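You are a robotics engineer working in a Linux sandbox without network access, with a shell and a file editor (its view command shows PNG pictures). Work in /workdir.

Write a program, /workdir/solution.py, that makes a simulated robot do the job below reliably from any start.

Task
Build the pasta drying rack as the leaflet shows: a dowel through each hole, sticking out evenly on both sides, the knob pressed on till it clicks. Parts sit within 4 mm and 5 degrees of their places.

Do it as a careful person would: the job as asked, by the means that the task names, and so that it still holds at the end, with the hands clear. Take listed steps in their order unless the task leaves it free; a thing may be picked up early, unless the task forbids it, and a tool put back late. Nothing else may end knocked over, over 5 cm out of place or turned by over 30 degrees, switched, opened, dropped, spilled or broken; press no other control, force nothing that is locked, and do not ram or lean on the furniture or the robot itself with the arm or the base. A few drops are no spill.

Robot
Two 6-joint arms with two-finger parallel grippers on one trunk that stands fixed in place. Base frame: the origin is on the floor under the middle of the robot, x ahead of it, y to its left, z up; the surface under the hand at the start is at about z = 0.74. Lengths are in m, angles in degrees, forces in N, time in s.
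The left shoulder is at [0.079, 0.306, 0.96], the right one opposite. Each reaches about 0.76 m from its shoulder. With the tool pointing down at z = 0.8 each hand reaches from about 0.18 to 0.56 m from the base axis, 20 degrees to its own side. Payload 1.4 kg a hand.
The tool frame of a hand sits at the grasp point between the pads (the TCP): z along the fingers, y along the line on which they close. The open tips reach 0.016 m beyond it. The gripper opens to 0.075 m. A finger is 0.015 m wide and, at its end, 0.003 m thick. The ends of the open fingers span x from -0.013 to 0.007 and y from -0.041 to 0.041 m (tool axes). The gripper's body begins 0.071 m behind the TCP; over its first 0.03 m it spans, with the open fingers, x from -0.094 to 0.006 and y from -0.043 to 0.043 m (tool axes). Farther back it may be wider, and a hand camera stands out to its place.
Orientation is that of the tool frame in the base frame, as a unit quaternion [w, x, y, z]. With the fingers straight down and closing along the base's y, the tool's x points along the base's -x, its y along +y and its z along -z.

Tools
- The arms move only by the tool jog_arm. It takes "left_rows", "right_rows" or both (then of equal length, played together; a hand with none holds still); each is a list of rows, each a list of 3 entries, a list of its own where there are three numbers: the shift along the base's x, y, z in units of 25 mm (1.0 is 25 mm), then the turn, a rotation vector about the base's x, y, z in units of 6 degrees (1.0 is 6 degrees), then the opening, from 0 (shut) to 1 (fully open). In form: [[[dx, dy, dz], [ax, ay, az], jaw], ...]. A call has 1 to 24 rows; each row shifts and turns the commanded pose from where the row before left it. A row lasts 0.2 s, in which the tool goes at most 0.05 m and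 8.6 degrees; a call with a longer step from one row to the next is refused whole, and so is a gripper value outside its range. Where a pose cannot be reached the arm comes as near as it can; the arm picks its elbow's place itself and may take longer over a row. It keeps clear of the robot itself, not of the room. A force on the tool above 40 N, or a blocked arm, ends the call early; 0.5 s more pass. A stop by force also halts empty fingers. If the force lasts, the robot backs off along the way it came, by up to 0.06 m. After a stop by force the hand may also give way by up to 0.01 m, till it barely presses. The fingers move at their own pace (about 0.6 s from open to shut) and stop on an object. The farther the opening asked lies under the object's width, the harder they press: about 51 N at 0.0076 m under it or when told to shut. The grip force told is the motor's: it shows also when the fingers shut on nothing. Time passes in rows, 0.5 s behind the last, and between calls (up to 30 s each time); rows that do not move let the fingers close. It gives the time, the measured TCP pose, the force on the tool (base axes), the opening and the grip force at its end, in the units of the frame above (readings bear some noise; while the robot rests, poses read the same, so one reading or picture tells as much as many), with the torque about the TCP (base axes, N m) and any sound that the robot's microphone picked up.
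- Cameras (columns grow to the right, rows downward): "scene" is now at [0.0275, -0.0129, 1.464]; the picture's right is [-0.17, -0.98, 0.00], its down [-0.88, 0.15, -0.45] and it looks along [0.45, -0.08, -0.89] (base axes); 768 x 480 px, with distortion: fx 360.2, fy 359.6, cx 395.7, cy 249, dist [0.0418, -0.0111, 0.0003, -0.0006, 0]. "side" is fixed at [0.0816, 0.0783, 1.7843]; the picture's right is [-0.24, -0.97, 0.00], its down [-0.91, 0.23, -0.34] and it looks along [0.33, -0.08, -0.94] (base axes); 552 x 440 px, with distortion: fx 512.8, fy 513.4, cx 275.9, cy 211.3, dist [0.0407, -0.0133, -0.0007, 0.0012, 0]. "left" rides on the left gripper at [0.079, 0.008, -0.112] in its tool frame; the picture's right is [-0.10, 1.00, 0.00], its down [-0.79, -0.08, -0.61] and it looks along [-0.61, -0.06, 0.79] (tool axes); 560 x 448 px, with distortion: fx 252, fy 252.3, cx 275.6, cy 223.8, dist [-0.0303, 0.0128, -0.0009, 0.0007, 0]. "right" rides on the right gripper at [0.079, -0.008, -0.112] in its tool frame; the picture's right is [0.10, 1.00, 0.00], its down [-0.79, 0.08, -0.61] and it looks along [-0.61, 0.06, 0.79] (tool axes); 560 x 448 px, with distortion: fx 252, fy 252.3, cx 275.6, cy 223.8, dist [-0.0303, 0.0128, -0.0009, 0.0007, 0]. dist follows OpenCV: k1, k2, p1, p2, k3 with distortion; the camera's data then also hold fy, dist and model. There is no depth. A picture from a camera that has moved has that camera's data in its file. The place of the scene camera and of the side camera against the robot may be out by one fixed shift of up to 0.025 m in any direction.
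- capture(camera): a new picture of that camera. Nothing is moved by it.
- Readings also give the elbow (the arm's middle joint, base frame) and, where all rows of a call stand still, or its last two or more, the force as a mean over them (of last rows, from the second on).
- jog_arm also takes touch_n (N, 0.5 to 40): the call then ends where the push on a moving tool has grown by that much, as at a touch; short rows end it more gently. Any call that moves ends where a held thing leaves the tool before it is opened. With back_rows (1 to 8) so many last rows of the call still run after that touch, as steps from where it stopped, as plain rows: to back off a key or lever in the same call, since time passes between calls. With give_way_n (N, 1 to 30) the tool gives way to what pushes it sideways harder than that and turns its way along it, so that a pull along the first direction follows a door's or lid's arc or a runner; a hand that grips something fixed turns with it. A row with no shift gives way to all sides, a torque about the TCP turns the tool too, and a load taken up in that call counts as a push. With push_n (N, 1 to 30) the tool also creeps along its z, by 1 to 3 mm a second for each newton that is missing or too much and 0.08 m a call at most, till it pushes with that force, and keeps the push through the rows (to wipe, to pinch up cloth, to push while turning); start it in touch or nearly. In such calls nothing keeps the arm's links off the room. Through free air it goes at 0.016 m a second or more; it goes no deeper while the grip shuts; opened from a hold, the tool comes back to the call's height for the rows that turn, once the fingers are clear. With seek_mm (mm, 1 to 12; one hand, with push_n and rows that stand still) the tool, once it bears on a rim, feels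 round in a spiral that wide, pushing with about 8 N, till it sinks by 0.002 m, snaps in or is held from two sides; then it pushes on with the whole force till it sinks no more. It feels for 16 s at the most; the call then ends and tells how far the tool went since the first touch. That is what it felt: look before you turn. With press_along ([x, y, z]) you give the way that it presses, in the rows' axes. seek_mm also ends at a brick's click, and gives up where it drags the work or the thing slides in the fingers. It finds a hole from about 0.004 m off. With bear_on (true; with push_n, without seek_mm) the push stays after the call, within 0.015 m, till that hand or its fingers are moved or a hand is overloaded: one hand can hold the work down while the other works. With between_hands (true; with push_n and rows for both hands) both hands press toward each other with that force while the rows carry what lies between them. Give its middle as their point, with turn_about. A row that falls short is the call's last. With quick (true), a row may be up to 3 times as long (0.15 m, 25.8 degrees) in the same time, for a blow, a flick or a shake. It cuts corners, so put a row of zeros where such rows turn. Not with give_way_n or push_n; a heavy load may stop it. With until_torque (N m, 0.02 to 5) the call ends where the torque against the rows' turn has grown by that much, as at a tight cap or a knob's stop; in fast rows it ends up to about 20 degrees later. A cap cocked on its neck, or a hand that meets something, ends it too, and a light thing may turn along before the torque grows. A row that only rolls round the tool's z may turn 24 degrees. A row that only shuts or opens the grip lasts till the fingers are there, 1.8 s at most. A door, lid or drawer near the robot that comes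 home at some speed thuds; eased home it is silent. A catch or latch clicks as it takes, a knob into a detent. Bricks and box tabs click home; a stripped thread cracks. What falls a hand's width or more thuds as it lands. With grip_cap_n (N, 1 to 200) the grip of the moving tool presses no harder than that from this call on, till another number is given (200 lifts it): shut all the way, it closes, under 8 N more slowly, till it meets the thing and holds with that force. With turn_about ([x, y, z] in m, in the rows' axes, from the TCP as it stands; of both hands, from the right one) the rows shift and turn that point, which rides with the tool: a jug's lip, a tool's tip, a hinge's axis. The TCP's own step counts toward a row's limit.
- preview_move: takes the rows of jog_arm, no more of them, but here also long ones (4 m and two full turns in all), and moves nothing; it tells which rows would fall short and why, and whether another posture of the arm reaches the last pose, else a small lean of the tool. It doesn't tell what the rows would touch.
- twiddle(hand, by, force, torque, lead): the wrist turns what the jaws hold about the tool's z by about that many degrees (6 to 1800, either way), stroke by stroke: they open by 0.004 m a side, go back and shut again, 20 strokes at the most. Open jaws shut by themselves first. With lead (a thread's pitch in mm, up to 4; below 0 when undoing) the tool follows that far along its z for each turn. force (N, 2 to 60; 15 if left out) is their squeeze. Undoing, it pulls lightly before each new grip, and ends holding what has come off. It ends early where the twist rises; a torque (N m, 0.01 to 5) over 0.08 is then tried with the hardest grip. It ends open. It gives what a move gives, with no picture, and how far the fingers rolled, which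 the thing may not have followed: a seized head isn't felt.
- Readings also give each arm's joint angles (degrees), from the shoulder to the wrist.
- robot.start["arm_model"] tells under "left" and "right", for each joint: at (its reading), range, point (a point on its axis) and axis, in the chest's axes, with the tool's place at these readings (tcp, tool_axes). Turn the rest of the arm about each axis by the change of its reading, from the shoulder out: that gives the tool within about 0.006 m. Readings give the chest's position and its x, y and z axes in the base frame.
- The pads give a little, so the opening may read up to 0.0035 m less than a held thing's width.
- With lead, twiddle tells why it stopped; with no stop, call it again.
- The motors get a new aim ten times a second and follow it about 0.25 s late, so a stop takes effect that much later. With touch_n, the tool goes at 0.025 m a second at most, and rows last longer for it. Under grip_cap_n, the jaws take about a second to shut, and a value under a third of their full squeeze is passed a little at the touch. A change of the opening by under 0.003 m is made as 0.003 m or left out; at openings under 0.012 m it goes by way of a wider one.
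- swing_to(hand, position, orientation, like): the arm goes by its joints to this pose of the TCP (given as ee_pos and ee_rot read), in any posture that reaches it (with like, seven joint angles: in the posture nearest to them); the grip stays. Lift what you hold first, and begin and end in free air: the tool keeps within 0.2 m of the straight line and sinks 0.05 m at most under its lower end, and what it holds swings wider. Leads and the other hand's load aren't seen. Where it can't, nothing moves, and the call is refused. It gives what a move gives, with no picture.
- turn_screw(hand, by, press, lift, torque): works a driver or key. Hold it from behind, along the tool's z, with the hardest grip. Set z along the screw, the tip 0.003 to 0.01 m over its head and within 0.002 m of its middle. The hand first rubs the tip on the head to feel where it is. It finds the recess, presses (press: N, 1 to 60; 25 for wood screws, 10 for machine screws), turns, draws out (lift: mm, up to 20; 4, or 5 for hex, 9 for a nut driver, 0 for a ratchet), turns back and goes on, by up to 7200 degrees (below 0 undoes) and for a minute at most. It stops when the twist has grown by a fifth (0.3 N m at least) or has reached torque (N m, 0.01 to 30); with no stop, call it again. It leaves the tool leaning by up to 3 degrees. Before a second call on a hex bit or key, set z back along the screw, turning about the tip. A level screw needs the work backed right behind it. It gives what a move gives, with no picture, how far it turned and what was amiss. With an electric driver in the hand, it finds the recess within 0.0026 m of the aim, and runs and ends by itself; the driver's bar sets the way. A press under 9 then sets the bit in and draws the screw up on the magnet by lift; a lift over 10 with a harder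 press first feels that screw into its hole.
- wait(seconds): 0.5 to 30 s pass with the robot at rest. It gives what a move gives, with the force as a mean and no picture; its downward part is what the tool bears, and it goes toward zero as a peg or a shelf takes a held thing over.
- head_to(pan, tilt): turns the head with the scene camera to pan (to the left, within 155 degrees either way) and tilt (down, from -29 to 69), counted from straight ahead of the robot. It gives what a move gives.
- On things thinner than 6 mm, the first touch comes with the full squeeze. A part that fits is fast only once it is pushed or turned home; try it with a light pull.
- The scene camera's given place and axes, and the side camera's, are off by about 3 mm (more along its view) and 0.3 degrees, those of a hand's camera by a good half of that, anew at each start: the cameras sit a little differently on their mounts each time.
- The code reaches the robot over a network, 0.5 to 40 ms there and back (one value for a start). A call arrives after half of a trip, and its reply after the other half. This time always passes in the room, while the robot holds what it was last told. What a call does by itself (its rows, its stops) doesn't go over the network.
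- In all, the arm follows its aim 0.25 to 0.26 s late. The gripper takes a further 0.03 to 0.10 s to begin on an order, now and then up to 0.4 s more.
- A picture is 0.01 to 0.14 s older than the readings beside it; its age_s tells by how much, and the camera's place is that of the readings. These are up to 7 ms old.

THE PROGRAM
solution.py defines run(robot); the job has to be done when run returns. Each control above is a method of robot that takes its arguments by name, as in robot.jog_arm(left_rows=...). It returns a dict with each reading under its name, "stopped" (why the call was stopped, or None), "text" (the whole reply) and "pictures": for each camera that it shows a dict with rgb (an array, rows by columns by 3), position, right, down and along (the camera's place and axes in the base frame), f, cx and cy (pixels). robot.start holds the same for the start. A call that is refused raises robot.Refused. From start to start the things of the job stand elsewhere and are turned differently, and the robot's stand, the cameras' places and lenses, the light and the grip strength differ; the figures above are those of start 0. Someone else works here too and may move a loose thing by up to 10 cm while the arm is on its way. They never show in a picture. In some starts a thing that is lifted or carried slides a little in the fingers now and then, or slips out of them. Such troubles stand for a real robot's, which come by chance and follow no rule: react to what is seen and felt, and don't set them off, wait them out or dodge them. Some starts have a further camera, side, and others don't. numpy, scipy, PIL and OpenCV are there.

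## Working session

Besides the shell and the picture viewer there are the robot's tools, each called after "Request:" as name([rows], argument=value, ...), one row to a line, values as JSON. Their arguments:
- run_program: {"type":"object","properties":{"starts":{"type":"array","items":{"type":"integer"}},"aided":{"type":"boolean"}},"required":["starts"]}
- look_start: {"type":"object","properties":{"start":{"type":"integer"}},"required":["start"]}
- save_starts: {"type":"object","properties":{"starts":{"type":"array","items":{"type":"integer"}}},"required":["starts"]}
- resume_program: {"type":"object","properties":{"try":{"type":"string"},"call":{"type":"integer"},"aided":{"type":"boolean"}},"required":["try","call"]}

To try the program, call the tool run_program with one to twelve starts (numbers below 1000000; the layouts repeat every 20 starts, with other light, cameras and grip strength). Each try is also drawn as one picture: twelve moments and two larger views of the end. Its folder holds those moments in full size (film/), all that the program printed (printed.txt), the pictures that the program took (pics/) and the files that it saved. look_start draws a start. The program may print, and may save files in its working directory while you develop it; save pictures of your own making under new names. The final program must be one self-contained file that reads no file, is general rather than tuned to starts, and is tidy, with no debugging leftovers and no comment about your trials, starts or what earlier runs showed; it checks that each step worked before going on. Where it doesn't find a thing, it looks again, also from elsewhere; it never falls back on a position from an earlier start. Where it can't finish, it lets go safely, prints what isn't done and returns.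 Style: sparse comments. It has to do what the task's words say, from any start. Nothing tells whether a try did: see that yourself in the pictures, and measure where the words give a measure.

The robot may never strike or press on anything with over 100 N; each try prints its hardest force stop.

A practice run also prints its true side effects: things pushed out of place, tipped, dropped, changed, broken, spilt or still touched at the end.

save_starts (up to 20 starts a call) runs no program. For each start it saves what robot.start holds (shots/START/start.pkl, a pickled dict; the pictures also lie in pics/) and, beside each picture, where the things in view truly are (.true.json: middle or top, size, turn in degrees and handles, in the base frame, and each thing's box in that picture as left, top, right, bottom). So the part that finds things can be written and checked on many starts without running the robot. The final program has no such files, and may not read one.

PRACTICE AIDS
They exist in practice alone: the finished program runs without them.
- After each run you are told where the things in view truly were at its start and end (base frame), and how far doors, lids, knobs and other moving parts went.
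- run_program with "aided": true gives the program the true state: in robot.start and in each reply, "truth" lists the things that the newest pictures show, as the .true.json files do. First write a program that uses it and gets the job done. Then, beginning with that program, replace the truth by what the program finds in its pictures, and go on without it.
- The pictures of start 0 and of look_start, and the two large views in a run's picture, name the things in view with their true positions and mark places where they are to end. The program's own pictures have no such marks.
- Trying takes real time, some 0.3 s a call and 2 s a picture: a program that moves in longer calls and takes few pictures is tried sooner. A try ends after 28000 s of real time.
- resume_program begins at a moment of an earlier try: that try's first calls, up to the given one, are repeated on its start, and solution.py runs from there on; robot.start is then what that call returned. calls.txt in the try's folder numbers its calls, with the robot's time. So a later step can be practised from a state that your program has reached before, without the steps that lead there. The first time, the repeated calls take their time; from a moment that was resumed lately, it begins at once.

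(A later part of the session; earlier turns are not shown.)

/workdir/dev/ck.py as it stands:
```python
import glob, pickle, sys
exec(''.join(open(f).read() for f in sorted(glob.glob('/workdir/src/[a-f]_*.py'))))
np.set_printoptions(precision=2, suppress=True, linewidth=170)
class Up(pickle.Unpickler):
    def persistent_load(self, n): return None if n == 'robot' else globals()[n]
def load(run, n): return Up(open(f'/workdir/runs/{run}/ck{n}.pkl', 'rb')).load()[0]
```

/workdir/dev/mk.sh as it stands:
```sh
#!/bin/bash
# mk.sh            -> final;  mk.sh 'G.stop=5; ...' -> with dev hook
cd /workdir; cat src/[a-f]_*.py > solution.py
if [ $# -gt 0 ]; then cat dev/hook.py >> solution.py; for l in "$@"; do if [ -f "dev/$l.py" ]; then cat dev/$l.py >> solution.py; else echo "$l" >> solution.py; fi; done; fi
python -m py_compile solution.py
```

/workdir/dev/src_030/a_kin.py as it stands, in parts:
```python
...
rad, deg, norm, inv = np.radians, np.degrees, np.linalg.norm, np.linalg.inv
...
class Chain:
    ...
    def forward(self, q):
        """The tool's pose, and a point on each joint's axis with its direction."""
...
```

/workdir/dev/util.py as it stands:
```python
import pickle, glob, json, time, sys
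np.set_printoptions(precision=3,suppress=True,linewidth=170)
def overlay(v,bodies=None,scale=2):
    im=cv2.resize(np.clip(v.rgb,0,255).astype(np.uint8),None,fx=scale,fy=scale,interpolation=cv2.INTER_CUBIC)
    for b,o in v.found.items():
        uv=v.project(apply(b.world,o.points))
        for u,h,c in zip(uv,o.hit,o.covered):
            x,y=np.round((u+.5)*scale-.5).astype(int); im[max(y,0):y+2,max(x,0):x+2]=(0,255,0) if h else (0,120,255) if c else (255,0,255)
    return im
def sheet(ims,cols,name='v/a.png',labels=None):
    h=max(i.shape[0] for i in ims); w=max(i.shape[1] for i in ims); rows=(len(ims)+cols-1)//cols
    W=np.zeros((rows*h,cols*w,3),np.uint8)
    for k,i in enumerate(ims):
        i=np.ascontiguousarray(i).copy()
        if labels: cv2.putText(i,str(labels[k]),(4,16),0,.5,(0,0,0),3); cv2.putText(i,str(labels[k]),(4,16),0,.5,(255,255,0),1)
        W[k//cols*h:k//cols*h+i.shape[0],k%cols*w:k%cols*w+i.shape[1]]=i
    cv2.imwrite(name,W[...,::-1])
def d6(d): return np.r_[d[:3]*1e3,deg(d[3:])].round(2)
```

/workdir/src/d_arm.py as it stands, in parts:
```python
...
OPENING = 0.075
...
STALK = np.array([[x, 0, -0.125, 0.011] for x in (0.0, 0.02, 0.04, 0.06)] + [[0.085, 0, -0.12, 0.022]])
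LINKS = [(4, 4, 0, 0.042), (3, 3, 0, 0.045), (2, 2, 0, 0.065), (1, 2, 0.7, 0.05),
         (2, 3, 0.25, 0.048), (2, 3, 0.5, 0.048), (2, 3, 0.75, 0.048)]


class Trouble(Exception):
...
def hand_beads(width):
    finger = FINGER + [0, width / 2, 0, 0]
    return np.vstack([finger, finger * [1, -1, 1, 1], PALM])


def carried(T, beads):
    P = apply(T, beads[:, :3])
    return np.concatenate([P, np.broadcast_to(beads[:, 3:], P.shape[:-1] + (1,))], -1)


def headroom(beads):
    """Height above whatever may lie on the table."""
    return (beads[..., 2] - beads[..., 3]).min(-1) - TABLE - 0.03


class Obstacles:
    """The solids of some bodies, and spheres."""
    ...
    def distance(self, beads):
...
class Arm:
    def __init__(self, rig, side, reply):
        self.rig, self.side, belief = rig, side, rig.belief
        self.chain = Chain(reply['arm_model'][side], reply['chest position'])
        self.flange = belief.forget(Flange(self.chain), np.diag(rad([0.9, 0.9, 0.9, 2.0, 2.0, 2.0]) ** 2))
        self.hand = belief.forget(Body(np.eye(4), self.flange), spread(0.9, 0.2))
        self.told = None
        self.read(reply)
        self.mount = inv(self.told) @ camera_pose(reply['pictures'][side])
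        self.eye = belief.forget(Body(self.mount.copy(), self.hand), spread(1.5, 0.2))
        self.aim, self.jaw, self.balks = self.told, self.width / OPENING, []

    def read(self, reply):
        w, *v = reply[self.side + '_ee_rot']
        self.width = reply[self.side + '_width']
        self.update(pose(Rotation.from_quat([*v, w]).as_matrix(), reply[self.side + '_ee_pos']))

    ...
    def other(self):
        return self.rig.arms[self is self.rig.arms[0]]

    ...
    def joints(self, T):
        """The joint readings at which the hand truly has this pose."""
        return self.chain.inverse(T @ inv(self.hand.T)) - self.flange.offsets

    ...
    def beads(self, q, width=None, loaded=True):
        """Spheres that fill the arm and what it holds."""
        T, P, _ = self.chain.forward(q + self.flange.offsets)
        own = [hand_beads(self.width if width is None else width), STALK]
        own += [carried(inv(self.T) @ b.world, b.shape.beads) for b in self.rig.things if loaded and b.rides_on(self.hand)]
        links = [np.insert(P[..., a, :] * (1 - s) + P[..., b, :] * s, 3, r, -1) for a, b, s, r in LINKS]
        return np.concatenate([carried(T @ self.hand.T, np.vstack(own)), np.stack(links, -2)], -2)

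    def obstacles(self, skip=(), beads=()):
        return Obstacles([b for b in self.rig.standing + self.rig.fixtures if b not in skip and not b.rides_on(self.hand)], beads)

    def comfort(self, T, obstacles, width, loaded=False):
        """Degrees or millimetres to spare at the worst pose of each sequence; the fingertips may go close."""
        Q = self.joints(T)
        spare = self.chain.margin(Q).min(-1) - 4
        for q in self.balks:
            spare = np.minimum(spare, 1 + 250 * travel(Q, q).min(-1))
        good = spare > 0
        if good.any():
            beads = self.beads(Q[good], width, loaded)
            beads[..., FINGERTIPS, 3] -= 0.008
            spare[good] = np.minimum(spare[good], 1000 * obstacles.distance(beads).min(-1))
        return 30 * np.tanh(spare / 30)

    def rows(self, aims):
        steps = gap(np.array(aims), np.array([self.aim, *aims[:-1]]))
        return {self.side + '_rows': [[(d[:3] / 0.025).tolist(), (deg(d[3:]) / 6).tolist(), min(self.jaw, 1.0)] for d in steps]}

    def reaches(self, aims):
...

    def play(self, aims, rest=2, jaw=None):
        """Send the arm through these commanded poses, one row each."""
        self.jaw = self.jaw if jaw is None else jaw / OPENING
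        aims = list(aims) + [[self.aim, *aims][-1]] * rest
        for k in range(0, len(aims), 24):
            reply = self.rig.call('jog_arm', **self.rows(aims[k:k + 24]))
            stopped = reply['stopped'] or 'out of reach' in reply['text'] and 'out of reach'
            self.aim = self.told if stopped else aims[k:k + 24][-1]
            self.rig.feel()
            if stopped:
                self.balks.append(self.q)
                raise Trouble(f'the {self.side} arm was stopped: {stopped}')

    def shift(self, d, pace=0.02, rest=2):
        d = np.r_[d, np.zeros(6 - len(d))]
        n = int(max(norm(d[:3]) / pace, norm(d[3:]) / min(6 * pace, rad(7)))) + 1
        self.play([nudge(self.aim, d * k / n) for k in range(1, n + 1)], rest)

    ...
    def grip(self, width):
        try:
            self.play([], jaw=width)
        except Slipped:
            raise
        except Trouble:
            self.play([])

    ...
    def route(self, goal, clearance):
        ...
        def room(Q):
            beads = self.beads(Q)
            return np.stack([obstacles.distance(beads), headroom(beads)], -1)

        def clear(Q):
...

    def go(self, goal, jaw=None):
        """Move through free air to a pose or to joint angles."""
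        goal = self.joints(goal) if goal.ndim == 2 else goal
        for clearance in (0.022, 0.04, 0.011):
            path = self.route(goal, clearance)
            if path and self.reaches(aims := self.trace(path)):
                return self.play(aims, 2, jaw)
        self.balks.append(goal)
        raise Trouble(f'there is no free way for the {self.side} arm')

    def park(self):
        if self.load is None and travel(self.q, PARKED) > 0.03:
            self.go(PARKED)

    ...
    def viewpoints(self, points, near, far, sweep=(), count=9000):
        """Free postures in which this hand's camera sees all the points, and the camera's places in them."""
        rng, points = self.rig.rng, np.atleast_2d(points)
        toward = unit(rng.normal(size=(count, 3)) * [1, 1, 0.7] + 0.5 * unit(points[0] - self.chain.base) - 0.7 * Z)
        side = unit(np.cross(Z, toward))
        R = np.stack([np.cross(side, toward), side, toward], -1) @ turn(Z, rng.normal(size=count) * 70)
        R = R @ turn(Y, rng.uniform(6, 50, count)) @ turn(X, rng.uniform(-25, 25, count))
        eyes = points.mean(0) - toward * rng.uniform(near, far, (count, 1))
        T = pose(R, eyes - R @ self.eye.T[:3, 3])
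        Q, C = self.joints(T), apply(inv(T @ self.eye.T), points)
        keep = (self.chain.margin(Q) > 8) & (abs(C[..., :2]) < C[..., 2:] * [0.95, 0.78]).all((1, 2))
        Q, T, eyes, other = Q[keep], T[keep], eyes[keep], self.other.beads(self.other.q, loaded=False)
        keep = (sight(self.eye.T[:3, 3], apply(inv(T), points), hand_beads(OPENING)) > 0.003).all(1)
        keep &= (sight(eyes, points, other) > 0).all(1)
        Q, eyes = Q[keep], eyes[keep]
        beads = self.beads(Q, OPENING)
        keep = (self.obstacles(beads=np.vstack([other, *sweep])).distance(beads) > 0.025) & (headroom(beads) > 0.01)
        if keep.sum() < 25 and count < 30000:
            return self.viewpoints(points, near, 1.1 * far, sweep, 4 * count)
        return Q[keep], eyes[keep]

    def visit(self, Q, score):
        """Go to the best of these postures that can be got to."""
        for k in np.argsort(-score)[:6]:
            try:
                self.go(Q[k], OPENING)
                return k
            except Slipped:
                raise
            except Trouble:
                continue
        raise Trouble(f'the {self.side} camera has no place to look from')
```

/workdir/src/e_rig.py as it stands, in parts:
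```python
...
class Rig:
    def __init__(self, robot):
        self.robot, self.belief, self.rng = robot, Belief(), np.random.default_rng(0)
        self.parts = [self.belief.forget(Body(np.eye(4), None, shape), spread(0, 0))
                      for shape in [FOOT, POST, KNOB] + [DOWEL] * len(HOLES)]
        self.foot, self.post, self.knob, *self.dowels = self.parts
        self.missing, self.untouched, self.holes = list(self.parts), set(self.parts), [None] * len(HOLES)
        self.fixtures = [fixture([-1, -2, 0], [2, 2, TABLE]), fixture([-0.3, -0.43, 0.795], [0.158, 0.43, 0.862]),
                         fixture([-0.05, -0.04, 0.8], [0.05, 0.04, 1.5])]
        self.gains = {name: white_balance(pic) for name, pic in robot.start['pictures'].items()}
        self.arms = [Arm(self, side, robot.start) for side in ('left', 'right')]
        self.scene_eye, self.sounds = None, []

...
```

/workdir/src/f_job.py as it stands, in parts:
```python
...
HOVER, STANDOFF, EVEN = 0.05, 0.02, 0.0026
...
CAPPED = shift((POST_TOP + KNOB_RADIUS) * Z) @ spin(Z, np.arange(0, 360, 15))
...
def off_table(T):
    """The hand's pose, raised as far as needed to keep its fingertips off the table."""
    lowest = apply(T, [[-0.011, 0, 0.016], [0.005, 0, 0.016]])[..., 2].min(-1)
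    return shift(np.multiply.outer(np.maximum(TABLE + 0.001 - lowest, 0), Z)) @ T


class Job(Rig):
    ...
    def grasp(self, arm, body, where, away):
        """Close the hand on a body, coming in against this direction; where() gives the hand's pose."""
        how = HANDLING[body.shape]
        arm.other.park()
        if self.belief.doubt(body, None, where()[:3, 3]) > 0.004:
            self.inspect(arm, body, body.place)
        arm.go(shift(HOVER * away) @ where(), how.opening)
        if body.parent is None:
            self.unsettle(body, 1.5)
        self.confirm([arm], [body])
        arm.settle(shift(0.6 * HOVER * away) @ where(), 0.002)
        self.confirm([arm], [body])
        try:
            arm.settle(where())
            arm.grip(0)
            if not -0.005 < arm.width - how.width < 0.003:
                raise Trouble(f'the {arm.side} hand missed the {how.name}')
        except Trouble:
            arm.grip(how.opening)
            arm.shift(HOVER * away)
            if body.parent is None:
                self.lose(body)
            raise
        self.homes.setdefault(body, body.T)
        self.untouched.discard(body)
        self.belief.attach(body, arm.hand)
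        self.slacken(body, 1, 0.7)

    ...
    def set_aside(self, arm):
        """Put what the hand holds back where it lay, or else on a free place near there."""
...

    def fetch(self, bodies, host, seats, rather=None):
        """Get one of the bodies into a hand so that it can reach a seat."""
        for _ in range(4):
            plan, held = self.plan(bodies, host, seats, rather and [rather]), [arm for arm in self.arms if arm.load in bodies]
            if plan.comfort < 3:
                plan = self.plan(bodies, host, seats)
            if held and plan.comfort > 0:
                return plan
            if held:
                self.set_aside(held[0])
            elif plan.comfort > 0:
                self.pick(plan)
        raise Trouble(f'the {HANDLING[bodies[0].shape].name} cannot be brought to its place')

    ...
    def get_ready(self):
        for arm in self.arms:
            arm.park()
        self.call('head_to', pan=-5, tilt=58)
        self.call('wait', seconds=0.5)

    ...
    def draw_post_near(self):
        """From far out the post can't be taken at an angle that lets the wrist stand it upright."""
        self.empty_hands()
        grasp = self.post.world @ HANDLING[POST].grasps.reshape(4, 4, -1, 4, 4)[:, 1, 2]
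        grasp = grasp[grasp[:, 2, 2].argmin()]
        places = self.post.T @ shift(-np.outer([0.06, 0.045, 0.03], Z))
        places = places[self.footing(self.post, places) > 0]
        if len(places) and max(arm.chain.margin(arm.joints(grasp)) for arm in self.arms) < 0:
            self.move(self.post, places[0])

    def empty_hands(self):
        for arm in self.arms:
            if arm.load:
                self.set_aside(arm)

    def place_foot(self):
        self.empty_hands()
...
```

```bash
cd /workdir; cat > dev/an34.py <<'E'
exec(open('/workdir/dev/ck.py').read())
job = load('035_start1', 16)
plan = job.plan([job.knob], job.post, CAPPED); arm = plan.arm
print(job.knob.place, job.foot.place, plan.comfort, arm.side)
T = shift(HOVER * Z) @ off_table(job.knob.world @ plan.turn @ plan.grasp); q = arm.joints(T)
print(T, deg(q), deg(arm.flange.offsets))
b = arm.beads(q, 0.055); d = Obstacles(job.fixtures[1:3]).distance(b[:, None]) * 1e3
for k in np.argsort(d)[:6]: print(k, b[k] * 1e3, d[k])
b = arm.beads(q - arm.flange.offsets, 0.075); d = Obstacles(job.fixtures[1:3]).distance(b[:, None]) * 1e3
for k in np.argsort(d)[:6]: print(k, b[k] * 1e3, d[k])
S, Qs, L, B, Ts = pickle.load(open('/workdir/dev/self.pkl', 'rb'))
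D = Obstacles(job.fixtures[1:3]).distance(B[:, :, None]) * 1e3
m = (D.argmin(1) == 29) & (D.min(1) < 12) & (abs(B[:, 29, 1]) < 0.2)
for i in np.flatnonzero(m): print(L[i], (B[i, 29, :3] * 1e3).round(0), D[i, 29].round(0), end=' | ')
E
python dev/an34.py; grep -n "preview" runs/035_start1/calls.txt | tail -3; tail -5 runs/035_start1/calls.txt | cut -c1-300
```

```text
[ 0.23 -0.07  0.76] [ 0.37 -0.1   0.74] 17.95986006671064 right
[[ 0.   -1.   -0.    0.23]
 [-0.77 -0.    0.64 -0.07]
 [-0.64  0.   -0.77  0.81]
 [ 0.    0.    0.    1.  ]] [ 42.8    2.64 151.99  -4.45  58.8  -38.25] [-0.97  0.32 -0.39  0.67  2.64 -2.34]
5 [ 189.2  -108.68  867.67   20.  ] 11.707774847745895
3 [193.2  -95.83 852.35  18.  ] 17.198301076889038
4 [195.19 -75.66 871.89  18.  ] 20.484949618577957
6 [189.19 -82.64 889.53  20.  ] 21.60211980342865
18 [ 197.69 -115.38  880.33   22.  ] 21.720752000808716
2 [199.2  -80.15 836.79  17.  ] 24.20028018951416
5 [ 171.16 -103.63  871.84   20.  ] -3.567796647548676
3 [174.35 -90.2  856.83  18.  ] -1.651936054229735
2 [179.5  -73.93 841.58  17.  ] 4.50091528892517
4 [177.08 -70.73 876.96  18.  ] 6.249477311968805
1 [180.58 -67.79 822.79  12.  ] 10.584885358810425
0 [179.95 -60.64 810.4    9.  ] 12.949738264083862
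0 [182.  50. 876.] 6.0 | 0 [ 141. -128.  890.] 6.0 | 0 [ 133. -126.  884.] 0.0 | 0 [189. 105. 855.] 9.0 | 0 [176. 103. 887.] 9.0 | 0 [168. 102. 881.] -1.0 | 0 [147.  28. 893.] 9.0 | 0 [140.  29. 887.] 3.0 | 0 [132.  30. 882.] -2.0 | 0 [180. -38. 879.] 6.0 | 0 [172. -39. 874.] -4.0 | 0 [132. 196. 894.] 10.0 | 0 [171.  61. 890.] 9.0 | 0 [ 183. -140.  866.] 4.0 | 0 [ 157. -137.  890.] 6.0 | 0 [192. -44. 799.] 12.0 | 0 [184. -44. 793.] 4.0 | 1 [177. -45. 788.] -2.0 | 0 [191.  -1. 813.] 11.0 | 0 [184.  -1. 807.] 4.0 | 0 [177.  -2. 801.] -3.0 | 0 [188. -22. 868.] 9.0 | 0 [168. 169. 892.] 10.0 | 0 [160. 170. 886.] 2.0 | 0 [185. 138. 874.] 8.0 | 0 [ 152. -144.  893.] 9.0 | 0 [ 145. -143.  887.] 3.0 | 0 [158.  97. 893.] 9.0 | 0 [151.  98. 888.] 4.0 | 0 [174.   2. 889.] 9.0 | 0 [166.   1. 883.] 0.0 | 0 [ 81.  13. 907.] 9.0 | 0 [187.  64. 847.] 7.0 | 0 [180.  65. 841.] -0.0 | 0 [141. -63. 894.] 10.0 | 0 [133. -64. 890.] 6.0 | 0 [185. 102. 848.] 5.0 | 0 [117. -74. 892.] 8.0 | 0 [166. -85. 894.] 11.0 | 0 [182. -52. 872.] 4.0 | 0 [ 78. -44. 973.] 6.0 | 0 [ 71. -45. 967.] -1.0 | 0 [185. 162. 776.] 11.0 | 0 [177. 162. 770.] 10.0 | 0 [169. 161. 764.] 11.0 | 0 [178. -15. 885.] 9.0 | 0 [ 189. -136.  859.] 9.0 | 0 [ 182. -138.  854.] 2.0 | 0 [ 184. -107.  849.] 4.0 | 1 [ 176. -108.  844.] -4.0 | 0 [156. -21. 892.] 8.0 | 0 [149. -20. 886.] 2.0 | 0 [ 74.  57. 972.] 7.0 | 0 [181. 173. 878.] 6.0 | 0 [164.  31. 894.] 10.0 | 0 [156.  30. 888.] 4.0 | 0 [148.  29. 882.] -2.0 | 0 [189. 142. 816.] 9.0 | 0 [ 166. -110.  891.] 8.0 | 0 [ 158. -111.  886.] 2.0 | 0 [192.  71. 859.] 12.0 | 0 [184.  72. 853.] 4.0 | 0 [177.  73. 847.] -3.0 | 0 [ 169. -149.  887.] 6.0 | 0 [ 144. -150.  894.] 10.0 | 0 [ 137. -151.  888.] 4.0 | 0 [142. 106. 894.] 10.0 | 0 [191. 187. 866.] 11.0 | 0 [183. 188. 860.] 3.0 | 0 [173.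  28. 884.] 4.0 | 0 [104.  48. 895.] 11.0 | 0 [130.  18. 893.] 9.0 | 0 [122.  17. 887.] 3.0 | 0 [115.  16. 881.] -3.0 | 0 [117. -96. 895.] 11.0 | 0 [110. -95. 889.] 5.0 | 0 [102. -94. 883.] -1.0 | 0 [ 185. -102.  810.] 5.0 | 1 [ 177. -103.  805.] -3.0 | 0 [187.  22. 833.] 7.0 | 0 [169. 144. 893.] 11.0 | 0 [160. 145. 888.] 4.0 | 0 [191.  27. 837.] 11.0 | 0 [183.  27. 831.] 3.0 | 0 [175.  26. 826.] -5.0 | 0 [172. -20. 885.] 5.0 | 0 [165. -19. 879.] -4.0 | 0 [169. -67. 893.] 11.0 | 0 [162. -68. 887.] 3.0 | 0 [154. -69. 881.] -3.0 | 0 [141.  88. 892.] 8.0 | 0 [133.  89. 887.] 3.0 | 0 [  93. -166.  894.] 10.0 | 0 [  85. -165.  888.] 4.0 | 0 [  78. -164.  882.] -2.0 | 0 [ 186. -163.  863.] 6.0 | 0 [171.  30. 887.] 7.0 | 0 [186.  29. 878.] 10.0 | 0 [131.  17. 890.] 6.0 | 0 [123.  15. 884.] 0.0 | 0 [ 166. -153.  893.] 10.0 | 0 [ 159. -152.  887.] 3.0 | 0 [ 151. -151.  881.] -3.0 | 0 [176.  69. 881.] 4.0 | 0 [  79.   41. 1025.] 7.0 | 0 [  71.   42. 1018.] -1.0 | 0 [109. 138. 890.] 6.0 | 0 [ 153. -183.  895.] 11.0 | 0 [177.  82. 889.] 12.0 | 0 [170.  83. 884.] 3.0 | 0 [186. -72. 858.] 6.0 | 0 [178. -73. 853.] -2.0 | 0 [ 162. -171.  893.] 9.0 | 0 [ 155. -170.  887.] 3.0 | 0 [104.  -4. 895.] 11.0 | 0 [ 81. -38. 952.] 9.0 | 0 [ 74. -37. 946.] 2.0 | 692:692 883.4 s preview_move
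695:695 886.7 s preview_move
696:696 890.1 s preview_move
694 885.5 s capture
695 886.7 s preview_move
696 890.1 s preview_move
697 891.2 s head_to
698 892.2 s wait
```

```bash
cd /workdir; cp -r src dev/src_036; python - <<'E'
import re
p='src/d_arm.py'; s=open(p).read()
def rep(a,b):
    global s
    assert s.count(a)==1,(a,s.count(a)); s=s.replace(a,b)
rep("""         (2, 3, 0.25, 0.048), (2, 3, 0.5, 0.048), (2, 3, 0.75, 0.048)]
""","""         (2, 3, 0.25, 0.048), (2, 3, 0.5, 0.048), (2, 3, 0.75, 0.048)]
SHOULDER = [(0, 0, 0, 0.052), (1, 1, 0, 0.05), (1, 2, 0.17, 0.045), (1, 2, 0.35, 0.045)]
""")
rep('''def headroom(beads):''','''def strung(P, links):
    """Spheres between the joints' points."""
    return np.stack([np.insert(P[..., a, :] * (1 - s) + P[..., b, :] * s, 3, r, -1) for a, b, s, r in links], -2)


def headroom(beads):''')
rep("""        links = [np.insert(P[..., a, :] * (1 - s) + P[..., b, :] * s, 3, r, -1) for a, b, s, r in LINKS]
        return np.concatenate([carried(T @ self.hand.T, np.vstack(own)), np.stack(links, -2)], -2)
""","""        return np.concatenate([carried(T @ self.hand.T, np.vstack(own)), strung(P, LINKS)], -2)

    def tuck(self, q, width):
        \"\"\"The room between the hand and the robot's own body, which the robot reckons from the readings.\"\"\"
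        T, P, _ = self.chain.forward(q)
        hand, shoulder = carried(T, np.vstack([hand_beads(width), STALK[-1:]])), strung(P, SHOULDER)[..., None, :]
        apart = norm(hand[..., None, :, :3] - shoulder[..., :3], axis=-1) - hand[..., None, :, 3] - shoulder[..., 3]
        return np.minimum(apart.min((-1, -2)), self.rig.trunk.distance(hand) - 0.005)
""")
rep("""            spare[good] = np.minimum(spare[good], 1000 * obstacles.distance(beads).min(-1))
""","""            room = np.minimum(obstacles.distance(beads), 2 * self.tuck(Q[good], width))
            spare[good] = np.minimum(spare[good], 1000 * room.min(-1))
""")
rep("self.aim, self.jaw, self.balks = self.told, self.width / OPENING, []","self.aim, self.jaw, self.balks = self.told, self.width, []")
rep("""        return {self.side + '_rows': [[(d[:3] / 0.025).tolist(), (deg(d[3:]) / 6).tolist(), min(self.jaw, 1.0)] for d in steps]}
""","""        jaw = min(self.jaw / OPENING, 1.0)
        return {self.side + '_rows': [[(d[:3] / 0.025).tolist(), (deg(d[3:]) / 6).tolist(), jaw] for d in steps]}
""")
rep("""    def play(self, aims, rest=2, jaw=None):""","""    def play(self, aims, rest=2):""")
rep("""        self.jaw = self.jaw if jaw is None else jaw / OPENING
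""","")
rep("""        try:
            self.play([], jaw=width)
""","""        self.jaw = width
        try:
            self.play([])
""")
rep("""            beads = self.beads(Q)
            return np.stack([obstacles.distance(beads), headroom(beads)], -1)
""","""            width = max(self.width, self.jaw)
            beads = self.beads(Q, width)
            return np.stack([obstacles.distance(beads), headroom(beads), self.tuck(Q, width) + 0.005], -1)
""")
rep("    def go(self, goal, jaw=None):","    def go(self, goal):")
rep("return self.play(aims, 2, jaw)","return self.play(aims)")
rep("""        keep = (self.obstacles(beads=np.vstack([other, *sweep])).distance(beads) > 0.025) & (headroom(beads) > 0.01)
""","""        keep = (self.obstacles(beads=np.vstack([other, *sweep])).distance(beads) > 0.025) & (headroom(beads) > 0.01)
        keep &= self.tuck(Q, OPENING) > 0.01
""")
rep("""        for k in np.argsort(-score)[:6]:
            try:
                self.go(Q[k], OPENING)
""","""        self.jaw = OPENING
        for k in np.argsort(-score)[:6]:
            try:
                self.go(Q[k])
""")
open(p,'w').write(s)
p='src/e_rig.py'; s=open(p).read()
rep("""        self.gains =""","""        self.trunk = Obstacles(self.fixtures[1:])
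        self.gains =""")
open(p,'w').write(s)
p='src/f_job.py'; s=open(p).read()
rep("""        arm.go(shift(HOVER * away) @ where(), how.opening)
""","""        arm.jaw = how.opening
        arm.go(shift(HOVER * away) @ where())
""")
open(p,'w').write(s)
E
grep -n "jaw" src/*.py; cat dev/an18.py
```

```text
src/d_arm.py:85:        self.aim, self.jaw, self.balks = self.told, self.width, []
src/d_arm.py:160:        jaw = min(self.jaw / OPENING, 1.0)
src/d_arm.py:161:        return {self.side + '_rows': [[(d[:3] / 0.025).tolist(), (deg(d[3:]) / 6).tolist(), jaw] for d in steps]}
src/d_arm.py:197:        self.jaw = width
src/d_arm.py:216:            width = max(self.width, self.jaw)
src/d_arm.py:311:        self.jaw = OPENING
src/f_job.py:145:        arm.jaw = how.opening
exec(open('/workdir/dev/off2.py').read())
for n in map(int,sys.argv[1:]):
    j=staged(n); t=time.time(); out=[]
    def move(b,place):
        p=j.plan([b],None,place@HANDLING[b.shape].turns)
        out.append('%s->%s %s%.0f'%(HANDLING[b.shape].name,place[:2,3],p.arm.side[0] if p.arm else '-',p.comfort)); b.T=place
    j.move=move
    try:
        j.draw_post_near(); j.place_foot()
    except Trouble as e: out.append(str(e))
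    spot=j.foot.T
    st=steps(j,spot,j.first)
    p=j.plan([j.post],j.foot,SEATED); j.post.parent,j.post.T=j.foot,p.seat
    j.clear_knob()
    print('%2d front %.3f yaw %4.0f post %.0f knob %.0f %.0fs |'%(n,j.front,deg(np.arctan2(spot[1,0],spot[0,0])),p.comfort,j.knob_comfort(spot,j.knob.T),time.time()-t),'; '.join(out),'\n      ',st,flush=True)
```

```bash
cd /workdir; python - <<'E'
p='src/f_job.py'; s=open(p).read()
def rep(a,b):
    global s
    assert s.count(a)==1,(a,s.count(a)); s=s.replace(a,b)
rep('''        """Get one of the bodies into a hand so that it can reach a seat."""
''','''        """Get one of the bodies into a hand so that it can reach a seat."""
        self.empty_hands(bodies)
''')
rep('''    def empty_hands(self):
        for arm in self.arms:
            if arm.load:
                self.set_aside(arm)

''','')
rep('''    def fetch(self''','''    def empty_hands(self, but=()):
        for arm in self.arms:
            if arm.load and arm.load not in but:
                self.set_aside(arm)

    def fetch(self''')
rep('''        for arm in self.arms:
            arm.other.park()
            Q, eyes = arm.viewpoints(points, 0.25, 0.36)''','''        self.empty_hands()
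        for arm in self.arms:
            arm.other.park()
            Q, eyes = arm.viewpoints(points, 0.25, 0.36)''')
open(p,'w').write(s)
E
dev/mk.sh; cat dev/off2.py; (python dev/an18.py 0 1 2 3 4 5 6 7 8 9 > /tmp/a.txt 2>&1 &  python dev/an18.py 10 11 12 13 14 15 16 17 18 19 > /tmp/b.txt 2>&1; wait); cat /tmp/a.txt /tmp/b.txt
```

```text
import pickle,sys,time,json,glob
exec(''.join(open(f).read() for f in sorted(glob.glob('/workdir/src/[a-f]_*.py'))))
exec(open('/workdir/dev/util.py').read())
class Fake:
    Refused=KeyError
    def __init__(s,n): s.start=pickle.load(open(f'/workdir/shots/{n}/start.pkl','rb'))
def truth(n):
    T={}
    for f in sorted(glob.glob(f'/workdir/shots/{n}/pics/*.true.json')):
        for o in json.load(open(f))['things']: T[(o['name'],tuple(np.round(o['centre'],3)))]=o
    return list(T.values())
_lf=find_leaflet
FRONT={0:.585,9:.68,10:.66,11:.53,17:.63}
def staged(n):
    j=Job(Fake(n)); k=0; front=FRONT.get(n)
    for o in truth(n):
        c=np.array(o['centre']); m=o['name']
        if m=='rack foot': j.foot.T=pose(turn(Z,o['yaw']),[*c[:2],TABLE])
        if m=='rack post': R=turn(Z,o['yaw']+90)@LYING; j.post.T=pose(R,c-R@[0,0,.141])
        if m=='red knob': j.knob.T=shift(c)
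        if m=='long dowel': j.dowels[k].T=pose(turn(Z,o['yaw']),c); k+=1
        if m=='leaflet': front=c[0]-.093
    j.missing=[]
    for a in j.arms: a.update(a.chain.forward(PARKED)[0]); a.aim=a.told
    j.picture=lambda a=None:None; j.observe=lambda *a:[]
    globals()['find_leaflet']=lambda v:(1,shift([front,0,TABLE]))
    j.furnish(); j.front=front
    return j
def steps(j,spot,first):
    with j.belief.supposing():
        j.knob.T=shift(-Z)
        p=j.plan([j.foot],None,spot@spin(Z,[0,180])); s=' F%s%.0f'%(p.arm.side[0] if p.arm else '-',p.comfort)
        j.foot.T=spot
        for k in range(-1,8):
            host,bodies,seats=(j.foot,[j.post],SEATED) if k<0 else (j.post,j.spare_dowels(),threaded(k))
            p=j.plan(bodies,host,seats,None if k<0 else [first.other if k%2 else first])
            if not p.body: s+=' FAIL'; break
            e=j.pick_comfort(p.arm,p.body); g=np.argmin(abs(HANDLING[p.body.shape].grasps-p.grasp).sum((1,2)))
            p.body.parent,p.body.T=host,p.seat; c=p.arm.side[0]
            s+=' %s%.0f(%.0f g%d)'%(c.upper() if k>=0 and p.body.world[0,0]<0 else c,p.comfort,e[:,g].max(),g)
    return s
class Replay:
    Refused=KeyError
    def __init__(s,f): s.start,s.last,s.cap=pickle.load(open(f,'rb'))
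    def capture(s,camera): return s.cap
def replayed(n):
    r=Replay(glob.glob(f'/workdir/runs/*_start{n}/data.pkl')[-1]); j=Job(r)
    for a in j.arms: a.read(r.last)
    return j
 0 front 0.585 yaw   45 post 12 knob 16 9s | foot->[ 0.398 -0.153] r20; knob->[ 0.263 -0.1  ] r13 
        Fr20 l18(9 g2) L20(13 g15) R26(13 g14) L20(13 g15) R23(13 g14) L22(12 g14) R23(13 g14) L20(13 g15) R23(13 g15)
 1 front 0.541 yaw   45 post 20 knob 14 13s | knob->[ 0.232 -0.141] l13; foot->[ 0.357 -0.09 ] r20; knob->[0.247 0.039] l13 
        Fr20 l20(10 g1) L21(13 g15) R24(13 g13) L23(13 g14) R23(13 g14) L23(13 g14) R23(13 g14) L23(13 g14) R24(13 g15)
 2 front 0.492 yaw   45 post 17 knob 16 8s | knob->[0.31  0.019] r13; foot->[ 0.32  -0.181] r20 
        Fr20 l17(9 g25) L10(13 g16) R20(13 g14) L20(13 g13) R23(13 g14) L22(12 g12) R23(13 g14) L21(13 g13) R24(13 g15)
 3 front 0.530 yaw   45 post 17 knob 18 9s | foot->[ 0.33  -0.065] l20; knob->[0.465 0.072] l13 
        Fl20 l17(10 g23) L25(13 g13) R23(13 g13) L23(13 g14) R15(8 g12) L23(13 g14) R23(13 g14) L23(13 g14) R24(13 g15)
 4 front 0.490 yaw   45 post 18 knob 11 20s | foot->[ 0.3   -0.032] r20; knob->[0.235 0.082] l5 
        Fr20 l18(9 g21) L21(13 g13) R21(13 g13) L23(13 g13) R24(12 g12) L23(13 g14) R24(13 g13) L24(13 g13) R24(13 g15)
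 5 front 0.488 yaw   45 post 11 knob 18 8s | knob->[ 0.28  -0.257] r13; foot->[ 0.31  -0.121] r20 
        Fr20 l11(5 g22) L15(13 g15) R17(13 g14) L22(13 g13) R21(13 g14) L24(12 g12) R23(13 g14) L23(13 g12) R24(13 g15)
 6 front 0.531 yaw   45 post 19 knob 17 11s | knob->[ 0.49  -0.268] r13; foot->[ 0.35  -0.126] r20 
        Fr20 l19(10 g24) L18(13 g15) R23(13 g13) L21(13 g14) R23(13 g14) L21(13 g14) R23(13 g14) L21(13 g14) R24(13 g15)
 7 front 0.486 yaw   45 post 17 knob 18 6s | foot->[ 0.3   -0.024] l20 
        Fl20 l17(10 g21) L20(13 g13) R17(13 g14) L23(13 g13) R21(13 g14) L23(13 g14) R23(13 g14) L24(13 g14) R24(13 g15)
 8 front 0.586 yaw   45 post 17 knob 18 6s | knob->[ 0.255 -0.039] l13; foot->[ 0.4   -0.037] r20 
        Fl20 l17(8 g1) L23(13 g14) R26(13 g14) L23(13 g14) R23(13 g14) L23(13 g14) R23(13 g14) L23(13 g14) R23(13 g15)
 9 front 0.680 yaw -127 post 20 knob 13 2s | post->[0.293 0.125] l9 
        Fr17 l20(10 g2) r27(13 g7) l26(13 g7) r26(13 g7) l26(13 g7) r26(13 g7) l27(13 g8) r25(13 g7) l25(13 g8)
10 front 0.660 yaw   45 post 16 knob 17 8s | post->[0.286 0.035] l8; knob->[ 0.567 -0.247] r13; foot->[ 0.472 -0.118] r20 
        Fr20 l16(10 g3) L23(13 g15) R25(13 g15) L22(13 g15) R21(13 g15) L22(13 g15) R21(13 g15) L22(13 g15) R21(13 g15)
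11 front 0.530 yaw   45 post 17 knob 16 8s | foot->[ 0.344 -0.169] r20; knob->[ 0.429 -0.291] r13 
        Fr20 l17(9 g24) L18(13 g15) R22(13 g14) L18(13 g15) R23(13 g14) L19(13 g15) R23(13 g14) L19(13 g15) R24(13 g15)
12 front 0.601 yaw   45 post 21 knob 12 10s | foot->[0.446 0.025] l20 
        Fl20 l21(10 g0) l16(13 g14) r20(13 g15) l20(13 g15) R24(13 g15) L24(13 g15) R21(13 g15) l23(13 g14) r22(13 g15)
13 front 0.588 yaw   45 post 20 knob 18 7s | knob->[ 0.348 -0.068] l13; foot->[ 0.483 -0.034] r20 
        Fr20 l20(10 g8) l17(13 g15) r18(13 g15) l23(13 g14) r19(13 g15) L24(13 g15) R24(13 g15) l23(13 g14) R22(13 g15)
14 front 0.501 yaw   45 post 18 knob 13 8s | foot->[ 0.3   -0.082] r20; knob->[0.235 0.033] l13 
        Fr20 l18(9 g21) L21(13 g14) R16(13 g14) L21(13 g14) R20(13 g14) L21(13 g14) R23(13 g13) L21(13 g14) R24(13 g15)
15 front 0.591 yaw   45 post 19 knob 14 9s | foot->[ 0.407 -0.035] r20; knob->[0.532 0.088] l13 
        Fl20 l19(10 g1) L21(13 g15) R26(13 g14) L23(13 g14) R23(13 g14) L23(13 g14) R23(13 g14) L23(13 g14) R23(13 g15)
16 front 0.524 yaw   45 post 19 knob 18 9s | foot->[ 0.341 -0.13 ] r20; knob->[ 0.241 -0.27 ] r13 
        Fr20 l19(10 g24) L20(13 g14) R24(13 g13) L23(13 g13) R23(13 g14) L23(13 g13) R23(13 g14) L23(13 g12) R24(13 g15)
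17 front 0.630 yaw   45 post 14 knob 18 7s | foot->[ 0.511 -0.037] r19 
        Fr20 l14(10 g3) l21(13 g15) r17(13 g15) l21(13 g15) r17(13 g15) l21(13 g15) R22(13 g15) l21(13 g15) R18(13 g16)
18 front 0.632 yaw   45 post 19 knob 18 7s | foot->[ 0.476 -0.025] r20 
        Fr20 l19(10 g2) r23(13 g7) l23(13 g7) r24(13 g7) l25(13 g7) r25(13 g7) l26(13 g7) r25(13 g7) l23(13 g7)
19 front 0.490 yaw   45 post 11 knob 18 11s | foot->[ 0.31  -0.082] r20; knob->[0.43  0.052] l13 
        Fr20 l11(6 g21) L17(13 g15) R21(12 g13) L22(13 g14) R21(13 g14) L22(13 g14) R23(13 g14) L23(12 g13) R24(13 g15)
```

```bash
cd /workdir; grep -l "slipped" runs/*/log.txt; grep -h -B6 -A6 "slipped" runs/03*/log.txt | cut -c1-190 | head -80; ls runs | tail -30
```

```text
025_start10
025_start2
025_start3
025_start4
025_start5
025_start6
025_start7
025_start9
026_start0
027_start0
028_start0
029_start0
030_start1
030_start2
030_start3
030_start4
031_start4
032_start4
033_start1
033_start4
033_start5
033_start6
034_start5
035_start1
035_start3
035_start5
035_start6
035_start7
035_start8
036_start5
```

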